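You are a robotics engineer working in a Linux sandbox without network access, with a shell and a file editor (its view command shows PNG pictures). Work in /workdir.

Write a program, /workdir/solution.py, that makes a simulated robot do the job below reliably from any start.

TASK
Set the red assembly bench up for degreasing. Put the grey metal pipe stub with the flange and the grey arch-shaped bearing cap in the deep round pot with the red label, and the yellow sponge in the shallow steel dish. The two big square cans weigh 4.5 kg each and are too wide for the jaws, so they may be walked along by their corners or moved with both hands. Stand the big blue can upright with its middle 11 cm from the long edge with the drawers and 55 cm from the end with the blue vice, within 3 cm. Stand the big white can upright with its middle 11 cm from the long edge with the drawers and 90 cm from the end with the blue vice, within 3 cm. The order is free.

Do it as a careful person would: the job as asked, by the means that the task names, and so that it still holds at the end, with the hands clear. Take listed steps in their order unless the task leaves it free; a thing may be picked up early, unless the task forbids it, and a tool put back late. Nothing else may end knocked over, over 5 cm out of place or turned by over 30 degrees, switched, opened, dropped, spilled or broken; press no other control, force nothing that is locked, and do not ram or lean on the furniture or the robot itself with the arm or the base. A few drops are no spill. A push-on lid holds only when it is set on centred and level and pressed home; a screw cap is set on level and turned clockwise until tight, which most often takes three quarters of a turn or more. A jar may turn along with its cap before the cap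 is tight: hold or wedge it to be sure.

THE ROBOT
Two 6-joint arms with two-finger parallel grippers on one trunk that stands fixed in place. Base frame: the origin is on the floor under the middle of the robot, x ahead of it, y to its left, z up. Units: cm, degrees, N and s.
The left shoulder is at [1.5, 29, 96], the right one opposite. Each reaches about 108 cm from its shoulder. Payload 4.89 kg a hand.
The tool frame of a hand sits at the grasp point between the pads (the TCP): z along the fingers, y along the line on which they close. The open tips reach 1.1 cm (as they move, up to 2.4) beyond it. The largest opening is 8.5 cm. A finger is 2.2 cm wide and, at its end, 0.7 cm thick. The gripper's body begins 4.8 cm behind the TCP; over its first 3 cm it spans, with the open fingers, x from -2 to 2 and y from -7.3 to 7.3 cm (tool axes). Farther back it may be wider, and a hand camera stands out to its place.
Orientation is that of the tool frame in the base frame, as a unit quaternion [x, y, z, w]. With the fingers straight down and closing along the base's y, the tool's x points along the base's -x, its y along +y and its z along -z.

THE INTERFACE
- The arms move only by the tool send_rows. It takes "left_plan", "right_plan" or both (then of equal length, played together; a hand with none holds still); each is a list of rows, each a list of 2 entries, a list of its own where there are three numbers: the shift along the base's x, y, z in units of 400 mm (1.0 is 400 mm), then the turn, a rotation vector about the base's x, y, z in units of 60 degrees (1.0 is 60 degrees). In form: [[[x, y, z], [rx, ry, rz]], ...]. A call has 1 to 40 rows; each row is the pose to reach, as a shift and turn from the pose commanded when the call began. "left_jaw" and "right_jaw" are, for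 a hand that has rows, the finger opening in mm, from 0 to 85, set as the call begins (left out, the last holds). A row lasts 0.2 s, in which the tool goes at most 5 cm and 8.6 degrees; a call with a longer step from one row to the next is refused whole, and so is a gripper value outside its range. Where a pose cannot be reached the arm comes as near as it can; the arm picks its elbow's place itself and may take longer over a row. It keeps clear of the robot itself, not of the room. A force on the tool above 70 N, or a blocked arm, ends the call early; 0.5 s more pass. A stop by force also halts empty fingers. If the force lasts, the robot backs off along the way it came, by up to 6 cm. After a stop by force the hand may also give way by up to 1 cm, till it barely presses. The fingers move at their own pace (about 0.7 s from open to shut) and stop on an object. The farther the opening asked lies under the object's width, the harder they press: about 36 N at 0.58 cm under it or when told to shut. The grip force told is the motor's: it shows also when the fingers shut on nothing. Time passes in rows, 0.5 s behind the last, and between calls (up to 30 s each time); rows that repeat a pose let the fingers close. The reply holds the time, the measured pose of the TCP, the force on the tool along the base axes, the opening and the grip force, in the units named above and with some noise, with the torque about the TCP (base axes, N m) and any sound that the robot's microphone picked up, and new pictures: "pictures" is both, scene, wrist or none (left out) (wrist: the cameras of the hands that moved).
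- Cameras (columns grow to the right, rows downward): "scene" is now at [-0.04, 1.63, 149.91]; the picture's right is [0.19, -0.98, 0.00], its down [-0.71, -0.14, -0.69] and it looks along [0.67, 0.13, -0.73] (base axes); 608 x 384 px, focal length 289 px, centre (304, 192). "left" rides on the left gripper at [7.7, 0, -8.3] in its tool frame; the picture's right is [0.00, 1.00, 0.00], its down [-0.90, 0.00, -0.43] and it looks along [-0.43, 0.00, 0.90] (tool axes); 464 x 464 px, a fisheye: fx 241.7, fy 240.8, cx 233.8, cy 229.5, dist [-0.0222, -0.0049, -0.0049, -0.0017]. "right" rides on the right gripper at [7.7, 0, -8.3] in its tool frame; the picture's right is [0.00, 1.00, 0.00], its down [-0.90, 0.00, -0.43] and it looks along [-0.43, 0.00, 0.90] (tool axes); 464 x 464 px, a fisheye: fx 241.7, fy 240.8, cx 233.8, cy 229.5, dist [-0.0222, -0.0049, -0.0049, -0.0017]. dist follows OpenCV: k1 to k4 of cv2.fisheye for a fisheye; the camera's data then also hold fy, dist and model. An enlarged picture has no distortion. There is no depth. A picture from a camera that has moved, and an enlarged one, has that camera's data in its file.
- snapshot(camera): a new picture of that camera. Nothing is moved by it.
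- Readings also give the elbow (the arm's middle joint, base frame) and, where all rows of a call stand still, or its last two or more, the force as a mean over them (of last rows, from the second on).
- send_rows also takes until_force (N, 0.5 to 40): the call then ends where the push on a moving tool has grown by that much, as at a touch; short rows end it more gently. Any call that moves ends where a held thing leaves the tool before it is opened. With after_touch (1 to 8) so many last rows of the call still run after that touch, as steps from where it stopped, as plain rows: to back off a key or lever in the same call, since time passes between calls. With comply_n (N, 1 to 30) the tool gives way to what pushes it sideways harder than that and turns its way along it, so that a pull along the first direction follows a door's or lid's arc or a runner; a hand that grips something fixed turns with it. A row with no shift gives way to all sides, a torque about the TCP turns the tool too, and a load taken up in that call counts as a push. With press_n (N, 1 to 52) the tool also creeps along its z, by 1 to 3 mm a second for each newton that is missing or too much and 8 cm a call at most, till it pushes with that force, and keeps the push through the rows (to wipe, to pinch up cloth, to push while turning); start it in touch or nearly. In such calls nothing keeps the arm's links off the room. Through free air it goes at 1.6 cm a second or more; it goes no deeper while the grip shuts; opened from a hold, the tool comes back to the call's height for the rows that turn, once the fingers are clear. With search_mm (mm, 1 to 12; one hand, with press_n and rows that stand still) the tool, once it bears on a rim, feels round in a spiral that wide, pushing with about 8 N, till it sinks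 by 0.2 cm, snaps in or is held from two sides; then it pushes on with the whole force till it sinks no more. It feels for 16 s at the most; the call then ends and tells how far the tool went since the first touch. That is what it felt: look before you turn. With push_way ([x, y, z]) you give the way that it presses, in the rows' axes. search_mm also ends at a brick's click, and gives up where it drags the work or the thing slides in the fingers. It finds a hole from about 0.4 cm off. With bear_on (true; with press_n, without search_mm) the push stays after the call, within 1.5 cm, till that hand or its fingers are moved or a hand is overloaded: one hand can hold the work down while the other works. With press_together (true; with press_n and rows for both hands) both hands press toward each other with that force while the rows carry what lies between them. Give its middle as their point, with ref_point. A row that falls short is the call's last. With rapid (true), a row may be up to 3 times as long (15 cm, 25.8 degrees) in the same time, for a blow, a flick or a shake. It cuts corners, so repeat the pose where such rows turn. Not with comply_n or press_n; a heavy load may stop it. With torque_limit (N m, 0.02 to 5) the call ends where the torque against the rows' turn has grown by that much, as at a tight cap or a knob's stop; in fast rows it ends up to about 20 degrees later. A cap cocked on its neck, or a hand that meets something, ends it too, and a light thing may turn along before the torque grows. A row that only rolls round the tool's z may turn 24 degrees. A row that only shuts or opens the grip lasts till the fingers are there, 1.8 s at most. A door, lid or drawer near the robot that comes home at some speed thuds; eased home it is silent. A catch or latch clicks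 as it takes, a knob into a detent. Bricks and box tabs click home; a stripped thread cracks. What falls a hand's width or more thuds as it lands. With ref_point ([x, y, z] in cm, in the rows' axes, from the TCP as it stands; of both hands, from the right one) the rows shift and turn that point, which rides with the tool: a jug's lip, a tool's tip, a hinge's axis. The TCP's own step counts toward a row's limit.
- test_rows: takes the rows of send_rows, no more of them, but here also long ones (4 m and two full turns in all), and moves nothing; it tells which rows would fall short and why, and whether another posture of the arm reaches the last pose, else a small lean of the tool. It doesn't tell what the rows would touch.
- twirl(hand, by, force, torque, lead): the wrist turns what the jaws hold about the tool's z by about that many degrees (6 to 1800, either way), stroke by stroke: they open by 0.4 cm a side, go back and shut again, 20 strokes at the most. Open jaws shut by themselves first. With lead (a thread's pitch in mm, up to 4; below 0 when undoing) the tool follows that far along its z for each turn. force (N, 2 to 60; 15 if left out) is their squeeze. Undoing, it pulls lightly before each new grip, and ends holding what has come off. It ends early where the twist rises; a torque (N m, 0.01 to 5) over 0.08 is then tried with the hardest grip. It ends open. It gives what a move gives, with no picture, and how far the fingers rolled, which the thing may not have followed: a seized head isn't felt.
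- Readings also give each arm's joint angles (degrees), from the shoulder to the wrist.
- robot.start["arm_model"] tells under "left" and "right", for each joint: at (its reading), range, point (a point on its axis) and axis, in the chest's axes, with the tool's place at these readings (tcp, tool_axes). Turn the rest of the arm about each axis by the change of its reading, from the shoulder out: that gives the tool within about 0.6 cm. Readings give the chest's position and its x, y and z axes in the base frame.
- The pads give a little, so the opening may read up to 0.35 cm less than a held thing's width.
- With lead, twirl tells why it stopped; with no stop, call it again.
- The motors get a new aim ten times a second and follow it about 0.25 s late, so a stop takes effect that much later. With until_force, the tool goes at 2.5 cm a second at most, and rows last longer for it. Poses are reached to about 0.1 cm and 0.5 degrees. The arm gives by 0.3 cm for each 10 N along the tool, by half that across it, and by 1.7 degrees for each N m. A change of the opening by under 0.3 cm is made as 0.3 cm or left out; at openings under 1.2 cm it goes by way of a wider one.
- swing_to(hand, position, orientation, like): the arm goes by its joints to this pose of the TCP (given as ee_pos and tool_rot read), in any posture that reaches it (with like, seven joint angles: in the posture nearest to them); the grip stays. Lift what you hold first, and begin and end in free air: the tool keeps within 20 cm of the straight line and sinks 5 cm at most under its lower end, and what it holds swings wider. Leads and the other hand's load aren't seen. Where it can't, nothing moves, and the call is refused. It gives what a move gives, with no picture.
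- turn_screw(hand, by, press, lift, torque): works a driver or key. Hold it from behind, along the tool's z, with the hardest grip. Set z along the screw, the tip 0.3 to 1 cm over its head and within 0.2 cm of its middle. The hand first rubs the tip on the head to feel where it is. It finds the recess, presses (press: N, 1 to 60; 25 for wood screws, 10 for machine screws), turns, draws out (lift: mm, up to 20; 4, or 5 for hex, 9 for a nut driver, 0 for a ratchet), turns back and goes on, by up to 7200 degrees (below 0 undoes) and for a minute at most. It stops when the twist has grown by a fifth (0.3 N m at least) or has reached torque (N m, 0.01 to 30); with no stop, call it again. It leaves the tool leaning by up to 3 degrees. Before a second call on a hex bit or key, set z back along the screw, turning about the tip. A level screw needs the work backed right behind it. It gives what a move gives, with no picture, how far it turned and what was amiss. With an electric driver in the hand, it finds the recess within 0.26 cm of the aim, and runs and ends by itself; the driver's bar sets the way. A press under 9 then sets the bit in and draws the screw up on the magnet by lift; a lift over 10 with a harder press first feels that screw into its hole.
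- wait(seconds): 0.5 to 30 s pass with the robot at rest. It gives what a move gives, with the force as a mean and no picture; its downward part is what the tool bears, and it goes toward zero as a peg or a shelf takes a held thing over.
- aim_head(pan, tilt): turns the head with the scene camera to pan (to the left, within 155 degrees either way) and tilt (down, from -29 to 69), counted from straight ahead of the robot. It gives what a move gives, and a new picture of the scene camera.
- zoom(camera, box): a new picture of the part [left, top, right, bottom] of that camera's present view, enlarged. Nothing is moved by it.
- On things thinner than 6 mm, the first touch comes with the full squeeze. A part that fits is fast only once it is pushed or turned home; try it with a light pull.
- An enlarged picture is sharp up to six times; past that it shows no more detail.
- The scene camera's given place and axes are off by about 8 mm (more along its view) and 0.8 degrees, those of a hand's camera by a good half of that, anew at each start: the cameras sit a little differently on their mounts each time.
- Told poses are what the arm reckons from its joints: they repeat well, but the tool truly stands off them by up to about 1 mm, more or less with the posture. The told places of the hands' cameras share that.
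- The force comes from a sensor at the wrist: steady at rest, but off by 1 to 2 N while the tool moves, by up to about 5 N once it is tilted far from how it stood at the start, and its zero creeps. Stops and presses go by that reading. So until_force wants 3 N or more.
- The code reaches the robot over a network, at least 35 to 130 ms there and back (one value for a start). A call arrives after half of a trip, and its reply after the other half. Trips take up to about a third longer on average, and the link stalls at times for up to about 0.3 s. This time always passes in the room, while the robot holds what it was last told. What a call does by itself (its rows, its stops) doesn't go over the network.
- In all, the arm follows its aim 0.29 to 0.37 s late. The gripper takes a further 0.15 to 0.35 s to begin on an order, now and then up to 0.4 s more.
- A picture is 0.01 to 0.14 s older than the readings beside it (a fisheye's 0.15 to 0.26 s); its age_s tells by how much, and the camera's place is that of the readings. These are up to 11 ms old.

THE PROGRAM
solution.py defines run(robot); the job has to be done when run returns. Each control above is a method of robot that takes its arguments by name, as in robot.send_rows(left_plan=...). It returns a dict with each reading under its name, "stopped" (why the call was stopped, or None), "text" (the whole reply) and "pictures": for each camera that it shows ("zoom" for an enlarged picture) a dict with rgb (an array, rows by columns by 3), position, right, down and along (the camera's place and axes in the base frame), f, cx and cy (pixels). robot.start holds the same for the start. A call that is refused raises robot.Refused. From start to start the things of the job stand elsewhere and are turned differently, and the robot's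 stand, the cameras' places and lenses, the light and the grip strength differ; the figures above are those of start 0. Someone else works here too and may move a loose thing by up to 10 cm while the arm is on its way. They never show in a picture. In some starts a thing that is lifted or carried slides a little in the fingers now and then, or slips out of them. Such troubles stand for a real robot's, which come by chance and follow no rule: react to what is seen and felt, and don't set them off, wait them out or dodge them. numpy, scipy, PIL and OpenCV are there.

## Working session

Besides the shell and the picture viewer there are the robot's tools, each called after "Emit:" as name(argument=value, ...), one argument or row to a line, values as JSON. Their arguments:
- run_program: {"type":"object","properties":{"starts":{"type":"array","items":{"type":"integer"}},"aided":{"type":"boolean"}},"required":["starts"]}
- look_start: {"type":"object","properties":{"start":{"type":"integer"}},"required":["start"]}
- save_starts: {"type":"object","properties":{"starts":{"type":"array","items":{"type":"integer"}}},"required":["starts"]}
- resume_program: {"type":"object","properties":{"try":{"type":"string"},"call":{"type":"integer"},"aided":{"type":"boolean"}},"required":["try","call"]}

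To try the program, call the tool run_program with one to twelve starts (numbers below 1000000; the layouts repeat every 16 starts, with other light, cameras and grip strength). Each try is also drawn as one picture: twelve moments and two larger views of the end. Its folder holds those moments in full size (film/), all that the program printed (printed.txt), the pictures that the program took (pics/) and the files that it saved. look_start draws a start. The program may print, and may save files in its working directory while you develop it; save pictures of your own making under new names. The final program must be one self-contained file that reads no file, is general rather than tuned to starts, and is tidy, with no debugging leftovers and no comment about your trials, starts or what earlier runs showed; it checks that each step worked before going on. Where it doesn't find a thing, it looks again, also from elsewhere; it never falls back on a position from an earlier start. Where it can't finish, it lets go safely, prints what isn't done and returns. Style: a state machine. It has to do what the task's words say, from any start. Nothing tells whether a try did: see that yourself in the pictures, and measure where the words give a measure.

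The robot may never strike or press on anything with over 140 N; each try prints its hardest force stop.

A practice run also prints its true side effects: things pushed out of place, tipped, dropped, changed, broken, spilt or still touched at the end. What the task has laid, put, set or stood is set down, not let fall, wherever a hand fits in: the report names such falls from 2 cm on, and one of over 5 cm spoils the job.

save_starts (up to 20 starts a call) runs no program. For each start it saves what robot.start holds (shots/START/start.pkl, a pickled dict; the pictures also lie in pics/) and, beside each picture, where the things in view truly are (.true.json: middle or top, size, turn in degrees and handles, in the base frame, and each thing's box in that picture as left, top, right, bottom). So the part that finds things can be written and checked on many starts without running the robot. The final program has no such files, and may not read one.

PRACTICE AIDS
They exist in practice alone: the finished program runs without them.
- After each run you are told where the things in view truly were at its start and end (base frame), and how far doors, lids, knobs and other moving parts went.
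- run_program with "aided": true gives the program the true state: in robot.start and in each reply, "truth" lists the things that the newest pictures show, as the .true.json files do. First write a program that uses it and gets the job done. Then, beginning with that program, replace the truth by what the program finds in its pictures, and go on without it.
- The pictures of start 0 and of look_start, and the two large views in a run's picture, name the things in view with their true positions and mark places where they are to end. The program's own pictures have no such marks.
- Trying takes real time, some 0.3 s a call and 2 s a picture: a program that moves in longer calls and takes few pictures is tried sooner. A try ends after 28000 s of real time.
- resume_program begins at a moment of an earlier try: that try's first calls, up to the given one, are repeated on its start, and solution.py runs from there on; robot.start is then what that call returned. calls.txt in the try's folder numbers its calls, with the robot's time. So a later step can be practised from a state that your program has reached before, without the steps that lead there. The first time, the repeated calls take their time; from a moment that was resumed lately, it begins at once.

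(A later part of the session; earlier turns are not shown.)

Emit:
resume_program(
  try="runs/019_start112",
  call=60,
  aided=true,
)

```text
start 112: the program ran to its end; ended at 645 s after 223 calls; force stops 0; side effects: none; picture: runs/022_start112/film.png
truly, at the start (base frame, cm): greasy water outlet middle [60.8, -14.2, 91.0], turned 91.0 degrees; waste oil pot middle [71.0, 49.0, 96.5], turned -169.0 degrees; greasy main cap middle [51.4, 22.4, 89.1], turned -18.0 degrees; sponge middle [79.3, -25.6, 89.6]; nut dish middle [65.8, -33.3, 89.2], turned 102.0 degrees; wash fluid can middle [68.4, 30.5, 99.7], turned -180.0 degrees; assembly bench top top [82.0, -25.0, 88.0], turned -90.0 degrees; rinse aid can middle [70.9, 1.5, 99.7], turned -180.0 degrees
truly, at the end (base frame, cm): greasy water outlet middle [74.2, -9.8, 90.6], turned 167.0 degrees; waste oil pot middle [71.0, 49.0, 96.5], turned -169.0 degrees; greasy main cap middle [70.2, 49.8, 89.5], turned 20.0 degrees; sponge middle [65.8, -33.2, 89.9]; nut dish middle [65.8, -33.3, 89.2], turned 102.0 degrees; wash fluid can middle [58.8, 20.1, 99.7], turned -163.0 degrees; assembly bench top top [82.0, -25.0, 88.0], turned -90.0 degrees; rinse aid can middle [58.3, -14.5, 99.7], turned -107.0 degrees; blue vice screw middle [43.7, 63.5, 96.1], turned to 864.0 degrees (shut 0.0, open 5760.0)
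truly, parts that move: vacuum tester clamp slides from 0 (shut) to 71 (open) mm: 0 at the start, 0 to 0 on the way, 0 at the end; blanking clamp lever turns from 0 (shut) to 90 (open) degrees: 0 at the start, 0 to 0 on the way, 0 at the end; sprung blanking pad slides from 0 (shut) to 9 (open) mm: -0 at the start, -0 to -0 on the way, -0 at the end; vacuum pump switch turns from 0 (shut) to 90 (open) degrees: 0 at the start, 0 to 0 on the way, 0 at the end; blue vice jaw slides from 0 (shut) to 80 (open) mm: 12 at the start, 12 to 12 on the way, 12 at the end; blue vice screw turns from 0 (shut) to 5760 (open) degrees: 864 at the start, 864 to 864 on the way, 864 at the end; torque zero key slides from 0 (shut) to 4 (open) mm: -0 at the start, -0 to -0 on the way, -0 at the end; packer lever turns from 0 (shut) to 80 (open) degrees: -0 at the start, -0 to -0 on the way, -0 at the end
Not done: the bearing cap.
Not done: the pipe stub.
```

```bash
cd /workdir && ls && wc -l src/*.py && grep -n 'pipe stub\|plan\|!!' runs/022_start112/trace.txt | head -60
```

```text
benchgt.py
build.sh
cam.py
dev.py
ed.py
ev.py
exp.py
exp_walk.py
lib0.py
mkscenes.py
mock.py
mont.py
p1.py
pics
rp.py
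runs
scenes.pkl
shots
solution.py
src
start0
t1.py
t2.py
t3.py
t4.py
t5.py
t6.py
t7.py
t8.py
tab.py
tail.py
tail_handled.py
tail_topple.py
tail_walk.py
tr.sh
   96 src/a_base.py
   68 src/b_kin.py
   27 src/c_body.py
  181 src/d_world.py
  234 src/e_view.py
  117 src/f_find.py
  283 src/g_plan.py
  120 src/h_walk.py
   63 src/i_body.py
  417 src/j_job.py
 1606 total
23:    locate pipe stub 6 0.43 [73.23 -9.81] 152 err [ 0.63 -0.61] z2.6
24:    locate pipe stub* 6 0.46 [ 78.13 -37.82] 114 err [  5.53 -28.62] z2.6
45:    locate pipe stub 12 0.34 [ 78.02 -38.1 ] 144 err [  5.42 -28.9 ] z2.6
46:    locate pipe stub* 12 0.60 [72.57 -9.  ] 68 err [-0.03  0.2 ] z2.6
49:    plan sponge right False () cpu 0.3
80:    plan blue can left False [[0.0, 1.0], [-1.0, 30.0], [-1.0, 30.0], [-1.0, 12.0], [1.0, -30.0], [1.0, -24.0]] cpu 1.5
113:    plan blue can left False [[0.0, 0.0], [1.0, -24.0]] cpu 1.4
138:    plan white can right False [[0.0, 2.0], [1.0, -18.0], [-1.0, 24.0], [1.0, -12.0], [-1.0, 30.0], [1.0, -18.0], [-1.0, 30.0], [-1.0, 30.0], [-1.0, 30.0], [1.0, -18.0], [1.0, -18.0], [-1.0, -30.0], [1.0, 18.0], [-1.0, 30.0], [1.0, -30.0], [-1.0, -30.0], [-1.0, -18.0], [1.0, -30.0], [1.0, -30.0], [-1.0, -30.0], [1.0, 30.0], [1.0, 30.0], [1.0, 30.0]] cpu 2.3
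170:    plan white can right False [[0.0, 3.0], [-1.0, 30.0], [-1.0, 30.0], [1.0, -12.0], [-1.0, 18.0], [1.0, -30.0], [-1.0, -30.0], [-1.0, -30.0], [1.0, -30.0], [1.0, -30.0], [-1.0, -30.0], [1.0, 30.0], [1.0, 30.0], [-1.0, 6.0], [1.0, 30.0], [-1.0, 6.0]] cpu 2.1
201:    plan white can right False [[0.0, 0.0], [-1.0, -24.0], [1.0, -18.0], [-1.0, 18.0], [1.0, 12.0]] cpu 1.5
273:    locate pipe stub 6 0.38 [ 80.18 -37.93] 53 err [  5.98 -28.13] z2.6
274:    locate pipe stub* 6 0.68 [ 74.23 -10.26] 81 err [ 0.03 -0.46] z2.6
294:    locate pipe stub 12 0.35 [ 80.52 -38.72] 0 err [  6.32 -28.92] z2.6
295:    locate pipe stub* 12 0.59 [74.19 -9.77] 80 err [-0.01  0.03] z2.6
338:    locate pipe stub 6 0.37 [ 78.43 -38.02] 135 err [  4.23 -28.22] z2.6
339:    locate pipe stub* 6 0.69 [ 74.11 -10.24] 81 err [-0.09 -0.44] z2.6
359:    locate pipe stub 12 0.34 [ 78.19 -38.1 ] 135 err [  3.99 -28.3 ] z2.6
360:    locate pipe stub* 12 0.61 [74.05 -9.87] 80 err [-0.15 -0.07] z2.6
```

```bash
cd /workdir && cat src/a_base.py src/d_world.py src/f_find.py
```

```text
import itertools
from collections import Counter
from dataclasses import dataclass, replace
from functools import cached_property

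import cv2
import numpy as np
from scipy.optimize import least_squares
from scipy.sparse.csgraph import shortest_path
from scipy.spatial.transform import Rotation

# Units are cm, degrees and N; places are in the robot's base frame.
HANDS = ("left", "right")
UP = np.array([0.0, 0.0, 1.0])
TOP = 88.0                                   # height of the bench top


# ---------------------------------------------------------------- geometry

def turn(vector):
    """Rotation matrix of a rotation vector in degrees."""
    return cv2.Rodrigues(np.radians(np.asarray(vector, float)))[0]


def spin(angle):
    """Rotation about the vertical."""
    c, s = np.cos(np.radians(angle)), np.sin(np.radians(angle))
    return np.array([[c, -s, 0.0], [s, c, 0.0], [0.0, 0.0, 1.0]])


def turn_between(first, second):
    """Rotation vector, in degrees, that takes one orientation to another."""
    return Rotation.from_matrix(second @ first.T).as_rotvec(degrees=True)


def wrap(angle, period=360.0):
    return (angle + period / 2) % period - period / 2


def bearing(vector):
    return np.degrees(np.arctan2(vector[1], vector[0]))


def length(vector):
    return float(np.linalg.norm(vector))


def pointing(yaw, pitch=0.0, roll=0.0):
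    """Fingers down, camera behind them as seen along yaw; pitch swings the tips forward."""
    return spin(yaw) @ turn([roll, 0, 0]) @ turn([0, -pitch, 0]) @ np.diag([-1.0, 1.0, -1.0])


@dataclass(frozen=True)
class Pose:
    """A frame: its origin and its axes as columns."""
    p: np.ndarray
    R: np.ndarray

    @staticmethod
    def flat(x, y, yaw, z=TOP):
        return Pose(np.array([x, y, z], float), spin(yaw))

    @property
    def yaw(self):
        return bearing(self.R[:, 0])

    def __matmul__(self, other):
        return Pose(self.p + self.R @ other.p, self.R @ other.R)

    def inverse(self):
        return Pose(-self.R.T @ self.p, self.R.T)

    def place(self, points):
        return np.asarray(points, float) @ self.R.T + self.p

    def local(self, points):
        return (np.asarray(points, float) - self.p) @ self.R

    def shifted(self, shift):
        return Pose(self.p + shift, self.R)

    def raised(self, height):
        return self.shifted(height * UP)

    def turned(self, rotation):
        return Pose(self.p, rotation @ self.R)


def densify(poses, step=4.5, angle=8.0):
    """The poses after the first, with others in between so that no step is too long."""
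    out = []
    for a, b in zip(poses, poses[1:]):
        w = turn_between(a.R, b.R)
        n = int(max(1, np.ceil(length(b.p - a.p) / step), np.ceil(length(w) / angle)))
        out += [Pose(a.p + (b.p - a.p) * k / n, turn(w * k / n) @ a.R) for k in range(1, n + 1)]
    return out


# ---------------------------------------------------------------- the things and the room

@dataclass(frozen=True)
class Block:
    """An upright box with rounded corners; a disc where the rounding is half its width."""
    pose: Pose
    size: tuple
    rounding: float = 0.0

    def outline(self, height=0.0, grown=0.0):
        angles = np.radians(np.arange(7.5, 360, 15))
        ring = np.column_stack([np.cos(angles), np.sin(angles)])
        points = (np.sign(ring) * (np.array(self.size[:2]) / 2 - self.rounding)
                  + ring * (self.rounding + grown))
        return self.pose.place(np.column_stack([points, np.full(len(points), height)]))

    def rim(self, height=0.0, spacing=1.5):
        """Evenly spaced places round the outline."""
        ring = self.outline(height)
        ring = np.vstack([ring, ring[0]])
        run = np.r_[0, np.cumsum(np.linalg.norm(np.diff(ring, axis=0), axis=1) + 1e-9)]
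        marks = np.r_[run[2::6], run[3::6], np.arange(0, run[-1], spacing)]
        return np.column_stack([np.interp(marks, run, axis) for axis in ring.T])

    def side_distance(self, points):
        q = np.abs(self.pose.local(points)[..., :2]) - np.array(self.size[:2]) / 2 + self.rounding
        return (np.linalg.norm(q.clip(0), axis=-1) + np.minimum(q.max(-1), 0)) - self.rounding

    def distance(self, points):
        side, over = self.side_distance(points), points[..., 2] - self.pose.p[2] - self.size[2]
        return np.hypot(side.clip(0), over.clip(0)) + np.minimum(np.maximum(side, over), 0)


class Hollow(Block):
    """A vessel as it is met from inside: a thick wall round the outline."""

    def side_distance(self, points):
        return np.abs(super().side_distance(points) - 4) - 4


# The bench's fittings, as keep-out boxes: cm from the drawer edge, cm from the vice end, height,
# and the rounding of the corners.
FITTINGS = {
    "vice foot": (4.5, 17.5, 3.5, 16.5, 2.5, 6.5),
    "vice jaws": (1.5, 12.5, 4.5, 15.5, 13.5, 0),
    "vice anvil": (12, 21, 6.5, 13.5, 10.5, 0),
    "vice handle": (-6, 2, 3, 16, 15, 0),
    "cylinder head": (41, 62, 13, 55, 14.5, 0),
    "spark plugs": (43.5, 62, 17, 52, 20.5, 0),
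    "head's left foot": (38, 42, 12, 18, 1.5, 0),
    "head's right foot": (38, 42, 50, 56, 1.5, 0),
    "vacuum tester": (41, 66, 62.5, 83.5, 11, 0),
    "vacuum switch": (38.5, 41, 65, 69, 7.5, 0),
    "vacuum clamp": (45, 66, 67, 80, 52, 0),
    "heater": (40, 60, 91, 109.5, 12, 0),
    "heater dial": (37.6, 40, 92.8, 97.2, 8, 0),
    "heater key": (38.3, 40, 102.8, 106.2, 7.5, 0),
    "packer": (42, 66, 116, 131, 46, 0),
    "torque tester's plate": (5, 19, 122, 140, 1.5, 0),
    "torque tester": (6, 18, 124, 140, 7.5, 0),
    "torque wrench": (6, 18, 129, 185, 13, 0),
    "far end's tools": (23, 66, 129.5, 200, 3, 0),
    "far end's jig": (42, 66, 131, 200, 35, 0),
}
SURROUNDINGS = {"back of the bench": (62, 90, -10, 200, 55, 0), "crane": (5, 90, -90, -17, 120, 0)}


def fitting_blocks(bench, table):
    return [Block(bench @ Pose.flat((u0 + u1) / 2, -(v0 + v1) / 2, 0, 0), (u1 - u0, v1 - v0, h), r)
            for u0, u1, v0, v1, h, r in table.values()]


def part(long, wide, high, rounding=0.0, x=0.0):
    return Block(Pose.flat(x, 0, 0, 0), (long, wide, high), rounding)


@dataclass(frozen=True)
class Patch:
    """An outline of a thing, and the colour that fills it at each of some heights."""
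    outline: np.ndarray
    colours: tuple
    weight: float = 1.0


@dataclass(frozen=True)
class Hold:
    """How a thing is taken; points, yaws and (pitch, roll) tilts go from best to worst."""
    points: tuple                            # between the pads, as low as the tips may go
    width: float                             # the jaws' opening with the thing held
    opening: float                           # asked for on the way down to it
    squeezed: float                          # asked for to hold it
    loosened: tuple                          # asked for in turn to let go, each a little higher up
    yaws: tuple
    tilts: tuple


@dataclass(frozen=True)
class Kind:
    """A thing's shape and looks; period is the turn after which it looks the same."""
    bounds: Block
    period: int
    patches: tuple
    hold: Hold = None
    parts: tuple = ()

    @property
    def height(self):
        return self.bounds.size[2]

    @property
    def small(self):
        return self.height < 10

    def block(self, pose):
        return replace(self.bounds, pose=pose)

    def blocks(self, pose):
        return [replace(block, pose=pose @ block.pose) for block in self.parts or [self.bounds]]


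def pitches(*angles):
    return tuple((angle, 0) for angle in angles)


def can_kind(colour):
    body, screw_cap = part(17, 13, 21, 1.5), part(3.9, 3.9, 23.5, 1.95, -4.3)
    patches = (Patch(body.outline(), ((colour, 20.3), ("not_wood", 0.8)), 0.5),
               Patch(screw_cap.outline(), (("screw_cap", 23.4), ("screw_cap", 22.8)), 0.5))
    hold = Hold(((-4.3, 0, 21.15),), 3.9, 7.5, 0, (7.5,), (0, 180, 30, -30, 150, -150),
                pitches(10, 0, 20, -10, 28, -20, -28))
    return Kind(part(17, 13, 23.5, 1.5), 360, patches, hold, (body, screw_cap))


ARCH = np.array([(-5.5, 2.6), (-5.5, -1.5), (-2.9, -2.6), (2.9, -2.6), (5.5, -1.5), (5.5, 2.6)]
                + [(2.9 * np.cos(a), 2.6 - 2.9 * np.sin(a)) for a in np.linspace(0, np.pi, 11)])
FLANGE = np.array([(4.8, 0), (2.4, 2.85), (0, 3.4), (-2.4, 2.85),
                   (-4.8, 0), (-2.4, -2.85), (0, -3.4), (2.4, -2.85)])
POT, SPONGE, DISH = part(17.7, 17.7, 17, 8.85), part(9, 6, 3.2, 0.5), part(14, 10, 2.5)
KINDS = {
    "blue can": can_kind("blue"),
    "white can": can_kind("white"),
    "pot": Kind(POT, 0, (Patch(POT.outline(), (("pot", 17), ("pot", 5))),)),
    "sponge": Kind(
        SPONGE, 180, (Patch(SPONGE.outline(), (("sponge", 3.0), ("sponge", 0.5))),),
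        Hold(((0, 0, 0.9), (2.5, 0, 0.9), (-2.5, 0, 0.9)), 4.5, 8.5, 4.4, (7.2, 8.5), (0, 180),
             pitches(0, 10, -10, 20, -20) + tuple(itertools.product((0, 15, -15), (12, -12))))),
    "dish": Kind(DISH, 180, (Patch(DISH.outline(), (("grey", 2.4),)),)),
    "bearing cap": Kind(
        part(11, 5.2, 2.2, 0.3), 360, (Patch(ARCH, (("grey", 2.2),)),),
        Hold(((0, -1.35, 0.25),), 2.5, 5.0, 0, (3.7,), (0, 180), pitches(-11, -5, -17))),
    "pipe stub": Kind(
        part(9.6, 6.8, 6, 3.4), 180, (Patch(FLANGE, (("grey", 0.8),)),),
        Hold(((0, 0, 3.0),), 3.3, 7.0, 0, (4.5,), (0, 180, 90, -90, 45, -45, 135, -135),
             pitches(-12, -20, -4)),
        (part(9.6, 3, 1, 1.5), part(6.8, 6.8, 2.5, 3.4), part(3.4, 3.4, 6, 1.7))),
}

# The small things as they may lie after a fall: the stub on its side, the others on a long edge.
STUB_SIDE = np.array([(-2.8, 4.2), (-1.5, 4.2), (-1.5, 2.9), (-0.3, 2.6), (0, 1.65), (3.1, 1.7)])
SPONGE_EDGE, ARCH_EDGE = part(9, 3.2, 6, 0.5), part(11, 2.2, 5.2)
FALLEN = {
    "sponge": Kind(
        SPONGE_EDGE, 180, (Patch(SPONGE_EDGE.outline(), (("sponge", 5.8), ("sponge", 0.5))),),
        Hold(((0, 0, 2.5),), 2.4, 6.5, 2.3, (4.5,), (0, 180), pitches(0, 10, -10))),
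    "bearing cap": Kind(
        ARCH_EDGE, 180, (Patch(ARCH_EDGE.outline(), (("grey", 3.5),)),),
        Hold(((0, 0, 0.6),), 2.2, 5.0, 0, (3.7,), (0, 180), pitches(-11, -5, -17))),
    "pipe stub": Kind(
        part(7.2, 9, 6.4, 2), 360,
        (Patch(np.vstack([STUB_SIDE, STUB_SIDE[::-1] * (1, -1)]), (("grey", 2.8),)),),
        Hold(((1.6, 0, 0.6),), 3.4, 6.5, 0, (4.5,), (0,), pitches(-12, -20, -4)),
        (part(2.6, 9, 6.4, x=-2.4), part(6.4, 3.6, 4))),
}
AWKWARD_TILTS = tuple(itertools.product((0, -20, 20, -32, 32), (0, 18, -18)))

CAN_GOALS = {"blue can": (11.0, -55.0, 0.0), "white can": (11.0, -90.0, 0.0)}
HOMES = {"bearing cap": "pot", "pipe stub": "pot", "sponge": "dish"}
PERCH = (0.0, -0.7, 0.0)                     # where on the bearing cap the stub stands firm
INSIDES = {"pot": (part(17, 17, 17, 8.5), 0.4), "dish": (part(13.3, 9.3, 2.5), 0.4)}   # and floor


# ---------------------------------------------------------------- finding the things

def evidence(views, masks, colours, frame, xs, ys):
    """For each cell of a grid: 1 where the colours fill its column, -1 where not, 0 if unseen;
    and how well it is seen."""
    total, weights = np.zeros((2, len(xs), len(ys)), np.float32)
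    for view, mask in zip(views, masks):
        filled, shown = 1.0, 1.0
        for colour, height in colours:
            places = lattice(frame, xs, ys, height)
            filled = np.minimum(filled, view.sample(getattr(view.colours, colour), places))
            shown = shown * view.sample(mask, places)
        sight = view.pose.p - places
        far = np.linalg.norm(sight, axis=2)
        weight = shown * (sight[..., 2].clip(0) / far) ** 6 * (45 / far) ** 2
        total += weight * (2 * filled - 1)
        weights += weight
    return np.array([total, weights]) / (weights + 0.002)


def stencil(outline, yaw, res, half):
    """Weights that reward a filled outline and an empty band round it; a perfect match is 1."""
    fine = 3
    inside = np.zeros((fine * (2 * half + 1),) * 2, np.uint8)
    corners = (outline[:, :2] @ spin(yaw)[:2, :2].T / res + half + 0.5) * fine - 0.5
    cv2.fillPoly(inside, [np.round(corners[:, ::-1] * 16).astype(np.int32)], 1, shift=4)
    band = 1.1 * fine / res
    outer = (inside == 0) & (cv2.distanceTransform(1 - inside, cv2.DIST_L2, 3) <= band)
    inner = inside * np.where(cv2.distanceTransform(inside, cv2.DIST_L2, 3) <= band, 1.0, 0.15)
    weights = (inner / inner.sum() - outer / outer.sum()) / 2
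    return cv2.resize(weights.astype(np.float32), (2 * half + 1,) * 2,
                      interpolation=cv2.INTER_AREA) * fine ** 2


def best_match(kind, views, masks, frame, window, yaws, res):
    """The score and pose of a kind's best match with its middle in a window of a frame."""
    half = int((np.hypot(*kind.bounds.size[:2]) / 2 + 1.5) / res)
    xs, ys = (np.arange(low - half * res, high + (half + 0.5) * res, res) for low, high in window)
    maps = [evidence(views, masks, patch.colours, frame, xs, ys) for patch in kind.patches]
    best = (-1.0, 1.0, None)
    for yaw in yaws:
        stencils = [patch.weight * stencil(patch.outline, yaw, res, half) for patch in kind.patches]
        fit = sum(cv2.matchTemplate(image, weights, cv2.TM_CCORR)
                  for (image, _), weights in zip(maps, stencils))
        i, j = np.unravel_index(fit.argmax(), fit.shape)
        if fit[i, j] > best[0]:
            seen = sum((seen[i:i + 2 * half + 1, j:j + 2 * half + 1] * np.abs(weights)).sum()
                       for (_, seen), weights in zip(maps, stencils))
            best = (fit[i, j], seen, frame @ Pose.flat(xs[i + half], ys[j + half], yaw, 0))
    return float(best[0] / max(best[1], 0.55)), best[2]


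def hiding_masks(views, bench, blocks, floor):
    """For each view, the pixels that none of the blocks covers (nor the floor, if asked)."""
    masks = []
    for view in views:
        mask = view.unhidden.copy()
        for block in blocks:
            view.blot_block(mask, block)
        if floor:
            on_top = np.zeros_like(mask)
            corners = [(0.3, -0.3), (0.3, -170), (60, -170), (60, -0.3), (0.3, -0.3)]
            corners = np.pad(corners, ((0, 0), (0, 1)))
            rim = np.vstack([np.linspace(a, b, 40) for a, b in zip(corners, corners[1:])])
            cv2.fillPoly(on_top, [view.project(bench.place(rim)).astype(np.int32)], 1)
            mask &= on_top
        masks.append(mask)
    return masks


def locate(scene, name, kind, views, near=None, within=13.0):
    """Search the bench, or a square round a place, for a thing; gives a score and a pose."""
    bench, order = scene.bench, list(KINDS)
    blocks = [scene.block(other) for other in scene.things
              if name not in CAN_GOALS and order.index(other) < order.index(name)]
    if kind.small:
        blocks += fitting_blocks(bench, FITTINGS)
    if kind is not KINDS[name]:
        blocks += scene.bystanders
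    masks = hiding_masks(views, bench, blocks, kind.small)
    window = np.array([(1.0, 38.0), (-128.0, -3.0)])
    if near is not None:
        middle = bench.local(near)[:2, None]
        window = np.clip(middle + [-within, within], window[:, :1], window[:, 1:])
    _, pose = best_match(kind, views, masks, bench, window, range(0, kind.period or 1, 9), 0.5)
    yaws = np.arange(-9, 9.1, 1.5) if kind.period else [0]
    return best_match(kind, views, masks, pose, [(-1.2, 1.2)] * 2, yaws, 0.12)


def edges_in(pot, view):
    """How many cm of sharp edges a view from above shows in the pot, whose own floor is plain."""
    res = 0.2
    places = lattice(pot, *[np.arange(-8, 8.1, res)] * 2, 2.5)
    light = cv2.GaussianBlur(view.sample(view.colours.light, places), (0, 0), 1.0)
    edges = cv2.Canny((light.clip(-3, 1) * 60 + 180).astype(np.uint8), 30, 55, L2gradient=True)
    return res * np.count_nonzero(edges[np.linalg.norm(places - pot.p, axis=2) < 6.8])


def clutter(scene, views):
    """Low keep-out blocks round whatever else lies on the bench."""
    res, bench = 0.5, scene.bench
    blocks = [scene.block(name) for name in scene.things] + fitting_blocks(bench, FITTINGS)
    xs, ys = np.arange(1, 39, res), np.arange(-130, -1, res)
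    masks = hiding_masks(views, bench, blocks, True)
    there = evidence(views, masks, (("grey", 0.8),), bench, xs, ys)[0] > 0
    there = cv2.morphologyEx(there.astype(np.uint8), cv2.MORPH_CLOSE, np.ones((3, 3)))
    there = cv2.morphologyEx(there, cv2.MORPH_OPEN, np.ones((5, 5)))
    found = []
    for contour in cv2.findContours(there, cv2.RETR_EXTERNAL, cv2.CHAIN_APPROX_NONE)[0]:
        if cv2.contourArea(contour) * res ** 2 > 8:
            (j, i), (a, b), yaw = cv2.minAreaRect(contour)
            size = (b * res + 1, a * res + 1, 1.8)
            found.append(Block(bench @ Pose.flat(xs[0] + i * res, ys[0] + j * res, -yaw, 0),
                               size, min(size[:2]) / 3))
    return found
```

```bash
cd /workdir && cat src/g_plan.py src/i_body.py
```

```text
# ---------------------------------------------------------------- planning the arms' ways

CLEAR_HEIGHT = TOP + 26.5                    # nothing loose on the bench reaches so high
CAMERA = np.array([7.7, 0.0, -8.3])          # in the tool frame


class Scene:
    """What is known of the bench and of the things on it."""

    def __init__(self, bench, hands=HANDS):
        self.bench = bench
        self.hands = hands                   # those that get near enough to work here
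        self.things = {}                     # the pose of each thing of the job that is found
        self.kinds = dict(KINDS)             # the shape of each, as it now lies
        self.clutter = []                    # all else that lies about
        self.bystanders = []                 # the clutter that is surely no part of the job
        self.fixed = fitting_blocks(bench, FITTINGS | SURROUNDINGS)

    def block(self, name):
        return self.kinds[name].block(self.things[name])

    def top(self, name):
        return self.things[name].p + UP * self.kinds[name].height

    def obstacles(self, *but):
        return self.fixed + self.clutter + [
            block for name, pose in self.things.items() if name not in but
            for block in self.kinds[name].blocks(pose)]

    def at_home(self, name):
        if name not in self.things or HOMES.get(name) not in self.things:
            return False
        return self.block(HOMES[name]).side_distance(self.block(name).outline()).max() < 0.2

    def in_pot(self, name):
        return HOMES.get(name) == "pot" and self.at_home(name)

    def goal(self, name):
        return self.bench.place(CAN_GOALS[name])

    def room(self, points, *but):
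        """How far places on the top are from its front edge and from anything on it."""
        points = np.asarray(points) * (1, 1, 0) + TOP * UP
        spots = np.pad(points, [(0, 0)] * (points.ndim - 1) + [(0, 1)])[..., None, :]
        return np.minimum(gaps(spots, self.obstacles(*but), 11.0), self.bench.local(points)[..., 0])


def gaps(balls, blocks, most=5.0):
    """For each set of balls, the least gap to any of the blocks."""
    centres, radii = balls[..., :3], balls[..., 3]
    least = np.full(radii.shape[:-1], most)
    low, high = (bound(centres.reshape(-1, 3), 0) for bound in (np.min, np.max))
    for block in blocks:
        away = length((np.clip(block.pose.p, low, high) - block.pose.p)[:2])
        if away - np.hypot(*block.size[:2]) / 2 < most + radii.max():
            least = np.minimum(least, (block.distance(centres) - radii).min(-1))
    return least


def clearance(hand, poses, balls, blocks):
    """The least gap of the arm and the tool's balls along a way; far below zero if out of reach."""
    posture = Posture(hand, poses)
    if not posture.reachable():
        return -99.0
    return min(gaps(posture.carried(balls), blocks).min(), gaps(posture.arm_balls(), blocks).min())


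def laden(kind, grip, opening):
    """The hand's balls with those of a thing in it; grip is the thing's pose in the tool."""
    points = np.vstack([block.rim(z) for block in kind.blocks(grip) for z in (0, block.size[2])])
    return np.vstack([hand_balls(opening), np.column_stack([points, np.zeros(len(points))])])


def lowest(pose, balls):
    return (pose.place(balls[:, :3])[:, 2] - balls[:, 3]).min()


def within_reach(hand, poses):
    """The poses, each leaned outward as little as lets the arm reach it."""
    poses = list(poses)
    for _ in range(20):
        short = np.flatnonzero(Posture(hand, poses).slack < 2.0)
        for k in short:
            axis = np.cross(poses[k].p - ARM_BASE[hand], UP)
            poses[k] = poses[k].turned(turn(2 * axis / length(axis)))
        if not len(short):
            break
    return poses


def shaft(hand, pose, balls):
    """The way straight down to a pose from where the tool's balls clear all loose things."""
    rise = max(CLEAR_HEIGHT - lowest(pose, balls), 0.0)
    heights = np.linspace(rise, 0, int(rise / 2) + 2)
    return within_reach(hand, [pose.raised(height) for height in heights[:-1]]) + [pose]


def flights(hand, start, goal, bends):
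    """Ways between two poses by some bends, turning the short way round and then the long."""
    def numbers(pose):
        axis = np.cross(-UP, pose.R[:, 2])
        tilt = axis / (length(axis) + 1e-9) * np.degrees(np.arctan2(length(axis), -pose.R[2, 2]))
        return np.r_[pose.p, tilt, bearing(-turn(-tilt) @ pose.R[:, 0])]

    corners = np.array([start.p, *bends, goal.p])[:, :2]
    run = np.r_[0, np.cumsum(np.linalg.norm(np.diff(corners, axis=0), axis=1) + 1e-6)]
    first, change = numbers(start), numbers(goal) - numbers(start)
    short = wrap(change[6])
    for change[6] in (short, short - np.copysign(360, short)):
        count = int(max(np.hypot(run[-1], change[2]) / 3.5, length(change[3:]) / 7)) + 2
        rows = np.linspace(first, first + change, count)
        rows[:, :2] = np.transpose([np.interp(np.linspace(0, run[-1], count), run, axis)
                                    for axis in corners.T])
        way = [Pose(row[:3], turn(row[3:6]) @ pointing(row[6])) for row in rows]
        yield [start] + within_reach(hand, way[1:-1] or [goal]) + [goal]


def safe_route(scene, name, start, goal):
    """Bends for a load's way, so that it passes over bare bench and not over other things."""
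    places = lattice(scene.bench, np.arange(3.0, 37, 2.5), np.arange(-123.0, -2, 2.5))
    places = np.vstack([start, goal, places.reshape(-1, 3)])
    room = scene.room(places, name)
    risk = 0.15 + ramp(room, 9, 1) + 3 * ramp(room, 3, -2)
    spans = np.linalg.norm(places[:, None, :2] - places[:, :2], axis=2) + 1e-3
    costs = spans * (risk[:, None] + risk) * np.where(spans < 6, 1, 100)
    previous = shortest_path(costs, "D", indices=1, return_predecessors=True)[1]
    route = [previous[0]]
    while route[-1] != 1:
        route.append(previous[route[-1]])
    return places[route[:-1]]


def rest_pose(hand):
    return Pose(ARM_BASE[hand] + (26, 10 * SIDE[hand], 38), pointing(20 * SIDE[hand]))


def plan_flight(hand, start, goal, balls, blocks, bends=None):
    """A clear way above the loose things: by the bends, straight, or drawn in toward the robot."""
    def gap(way):
        lead = min(int(np.argmax(Posture(hand, way).fits)), 4)      # it may set out from its limit
        return clearance(hand, way[lead:], balls, blocks)

    routes = [[]] + [[ARM_BASE[hand] + (30, -across * SIDE[hand], 0)] for across in (25, 0)]
    if bends is not None:
        routes.insert(0, bends)
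    ends = max(min(gap([start]), gap([goal])) - 0.3, -1.0)
    for wanted, route in itertools.product((2.0, 0.0), routes):
        for way in flights(hand, start, goal, route):
            if gap(way) > min(wanted, ends):
                return way
    return None


def lowered(hand, way, balls, blocks, most):
    """A way that keeps low for as long as it stays well clear, so that a load cannot fall far."""
    drops = np.zeros(len(way))
    for drop in np.arange(2.0, most, 2.0):
        posture = Posture(hand, [pose.raised(-drop) for pose in way])
        tool = posture.carried(balls)
        gap = np.minimum.reduce([gaps(tool, blocks), gaps(posture.arm_balls(), blocks),
                                 (tool[..., 2] - tool[..., 3]).min(1) - TOP])
        drops[posture.fits & (gap > 3) & (drops == drop - 2)] = drop
    drops[-1] = 0
    rows = np.arange(len(way))
    climbs = 4.0 * (rows - rows[:, None] - 1).clip(0)        # it begins to rise in good time
    return [pose.raised(-drop) for pose, drop in zip(way, (drops + climbs).min(1))]


def viewpoint(hand, place, yaw, height=46.0):
    """The tool pose that puts the camera so high over a place on the bench."""
    R = pointing(yaw)
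    return within_reach(hand, [Pose(np.r_[place[:2], TOP + height] - R @ CAMERA, R)])[0]


def lookout(scene, hand, pose, place, balls):
    """A tool pose shifted level, over the bench, so that the camera sees a place past the load."""
    ahead = balls[balls[:, 2] > -4, :3] - CAMERA
    past = max(0.0, np.degrees(np.arctan2(ahead[:, 0], ahead[:, 2]).max()) + 18)
    eye, sight = pose.place(CAMERA), pose.R @ turn([0, past, 0])[:, 2]
    shift = place - eye - sight * (place[2] - eye[2]) / sight[2]
    shift += max(0.0, 5.0 - scene.bench.local(pose.p + shift)[0]) * scene.bench.R[:, 0]
    poses = within_reach(hand, [pose.shifted(share * shift) for share in (1, 0.7, 0.4, 0)])
    return poses[int(np.argmax(Posture(hand, poses).fits))]


# ---------------------------------------------------------------- taking and setting down

@dataclass
class Plan:
    """One handling of a thing: the hand, the thing's pose in the tool, and what follows."""
    name: str
    kind: Kind
    hand: str
    grip: Pose
    cost: float
    handover: bool = False
    steps: tuple = ()
    mishaps: int = 0


def grasp_pose(thing, hold, point, yaw, tilt):
    point, R = thing.place(point), pointing(thing.yaw + yaw, *tilt)
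    pose = Pose(point - R[:, 2] * (tip_reach(hold.width) - 1.0), R)
    return pose.raised(point[2] - min(lowest(pose, hand_balls(opening))
                                      for opening in (hold.width, hold.opening)))


def grasps(scene, name, tilts=None):
    """All clear grasps of a thing, the best first."""
    thing, kind = scene.things[name], scene.kinds[name]
    hold = replace(kind.hold, tilts=tilts or kind.hold.tilts)
    balls, blocks, plans = hand_balls(hold.opening), scene.obstacles(name), []
    for hand, (i, point), (j, yaw), (k, tilt) in itertools.product(
            scene.hands, enumerate(hold.points), enumerate(hold.yaws), enumerate(hold.tilts)):
        tool = grasp_pose(thing, hold, point, yaw, tilt)
        posture = Posture(hand, [tool])
        if posture.reachable() and posture.slack[0] > 2.0:
            gap = clearance(hand, shaft(hand, tool, balls), balls, blocks)
            cost = (0.5 * min(i, 1) + 0.1 * j + 0.3 * k + 1.5 * max(0, 2.8 - gap) ** 2
                    + (posture.roll[0] / 150) ** 2 + length(tool.p - ARM_BASE[hand]) / 50)
            if gap > 0.3:
                plans.append(Plan(name, kind, hand, tool.inverse() @ thing, cost))
    return sorted(plans, key=lambda plan: plan.cost)


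def best_descent(plan, place, leeway, yaws, blocks):
    """The clearest way down that stands the thing near a place, or None if all are too tight."""
    balls = laden(plan.kind, plan.grip, plan.kind.hold.width + 1.2)
    near = [block for block in blocks if block.side_distance(place.p) < 10]
    axis = np.linspace(-leeway, leeway, int(8 * leeway) + 1)
    shifts = lattice(Pose.flat(0, 0, 0, 0), axis, axis).reshape(-1, 3)
    best = (np.inf, None)
    for yaw in yaws:
        tool = place @ Pose.flat(0, 0, yaw, 0) @ plan.grip.inverse()
        posture = Posture(plan.hand, [tool])
        if not posture.reachable():
            continue
        low = posture.carried(balls)[0]
        low = low[low[:, 2] < TOP + 22] + np.pad(shifts, ((0, 0), (0, 1)))[:, None]
        shift = shifts[np.argmax(gaps(low, near) - 0.1 * np.linalg.norm(shifts, axis=1))]
        way = shaft(plan.hand, tool.shifted(shift), balls)
        gap = clearance(plan.hand, way, balls, blocks)
        cost = (-10 * min(gap, 1.2) + length(turn_between(way[0].R, tool.R)) / 5
                + (posture.roll[0] / 150) ** 2)
        if gap > 0.3 and cost < best[0]:
            best = (cost, way)
    return best[1]


def way_home(scene, plan):
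    """The way down into a thing's vessel; the stub goes on top of the bearing cap."""
    home = HOMES[plan.name]
    vessel, (inside, floor) = scene.things[home], INSIDES[home]
    place, leeway = vessel.raised(floor), inside.size[1] / 2 - 4.4
    if plan.kind is KINDS["pipe stub"] and scene.at_home("bearing cap"):
        perch = scene.things["bearing cap"].place(PERCH)
        place, leeway = place.shifted((perch - place.p) * (1, 1, 0)), 0.75
    blocks = scene.obstacles(*HOMES, home) + [Hollow(vessel, inside.size, inside.rounding)]
    return best_descent(plan, place, leeway, range(0, 360, KINDS[home].period or 20), blocks)


def way_to_handover(scene, plan):
    """The way down to a free place on the bench that both arms reach."""
    spots = lattice(scene.bench, np.arange(8.0, 30), np.arange(-120.0, -10)).reshape(-1, 3)
    far = np.max([np.linalg.norm(spots - ARM_BASE[hand], axis=1) for hand in scene.hands], 0)
    spot = spots[np.argmax(scene.room(spots, plan.name) - 0.15 * far - (far - 78).clip(0))]
    return best_descent(plan, Pose(spot, scene.bench.R), 0, range(0, 360, 30),
                        scene.obstacles(plan.name))


def plan_delivery(scene, name):
    """A grasp with which a thing gets home, or else to where it can be taken anew."""
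    plans = grasps(scene, name)
    for hand in sorted({plan.hand for plan in plans},
                       key=lambda hand: min(plan.cost for plan in plans if plan.hand == hand)):
        for plan in [plan for plan in plans if plan.hand == hand][:8]:
            if way_home(scene, plan):
                return plan
    plans = plans or grasps(scene, name, AWKWARD_TILTS)
    return next((replace(plan, handover=True) for plan in plans[:4]
                 if way_to_handover(scene, plan)), None)


# ---------------------------------------------------------------- driving the robot

class Setback(Exception):
    """A step that did not turn out as planned."""


class Body:
    """The robot's arms and cameras, and its newest readings."""

    def __init__(self, robot):
        self.robot, self.reading = robot, robot.start

    def pose(self, hand):
        return Pose(np.array(self.reading[f"{hand}_ee_pos"], float),
                    Rotation.from_quat(self.reading[f"{hand}_tool_rot"]).as_matrix())

    def width(self, hand):
        return self.reading[f"{hand}_gripper_width"]

    def squeeze(self, hand):
        return self.reading[f"{hand}_grasp_force"]

    def force(self, hand):
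        return np.array(self.reading[f"{hand}_contact_force"], float)

    def move(self, hand, poses, step=4.5, guard=None, opening=None, origin=None):
        """Run the tool through the poses; tells whether it got through without a stop.

        origin is the pose last commanded, for where a load holds the tool off it."""
        origin = origin or self.pose(hand)
        poses = densify([origin, *poses], step, 7.5)
        options = {"until_force": guard} if guard else {}
        if opening is not None:
            options[f"{hand}_jaw"] = 10 * min(opening, 8.5)
        while poses:
            turns = (turn_between(origin.R, pose.R) for pose in poses[:40])
            turns = itertools.takewhile(lambda vector: length(vector) < 90, turns)
            rows = [[((pose.p - origin.p) / 40).tolist(), (vector / 60).tolist()]
                    for pose, vector in zip(poses, turns)]
            self.reading = self.robot.send_rows(**{f"{hand}_plan": rows}, **options)
            if self.reading["stopped"]:
                return False
            origin, poses = poses[len(rows) - 1], poses[len(rows):]
        return True

    def jaws(self, hand, opening):
        self.move(hand, [self.pose(hand)] * 3, opening=opening)

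    def views(self, pictures):
        balls = []
        for hand in HANDS:
            posture = Posture(hand, [self.pose(hand)])
            balls += [posture.arm_balls()[0], posture.carried(hand_balls(self.width(hand)))[0]]
        return [View(name, picture, np.vstack(balls)) for name, picture in pictures.items()]

    def snapshot(self, hand):
        return self.views(self.robot.snapshot(camera=hand)["pictures"])[0]

    def look_round(self, pan):
        self.reading = self.robot.aim_head(pan=pan, tilt=45)
        return self.views(self.reading["pictures"])[0]
```

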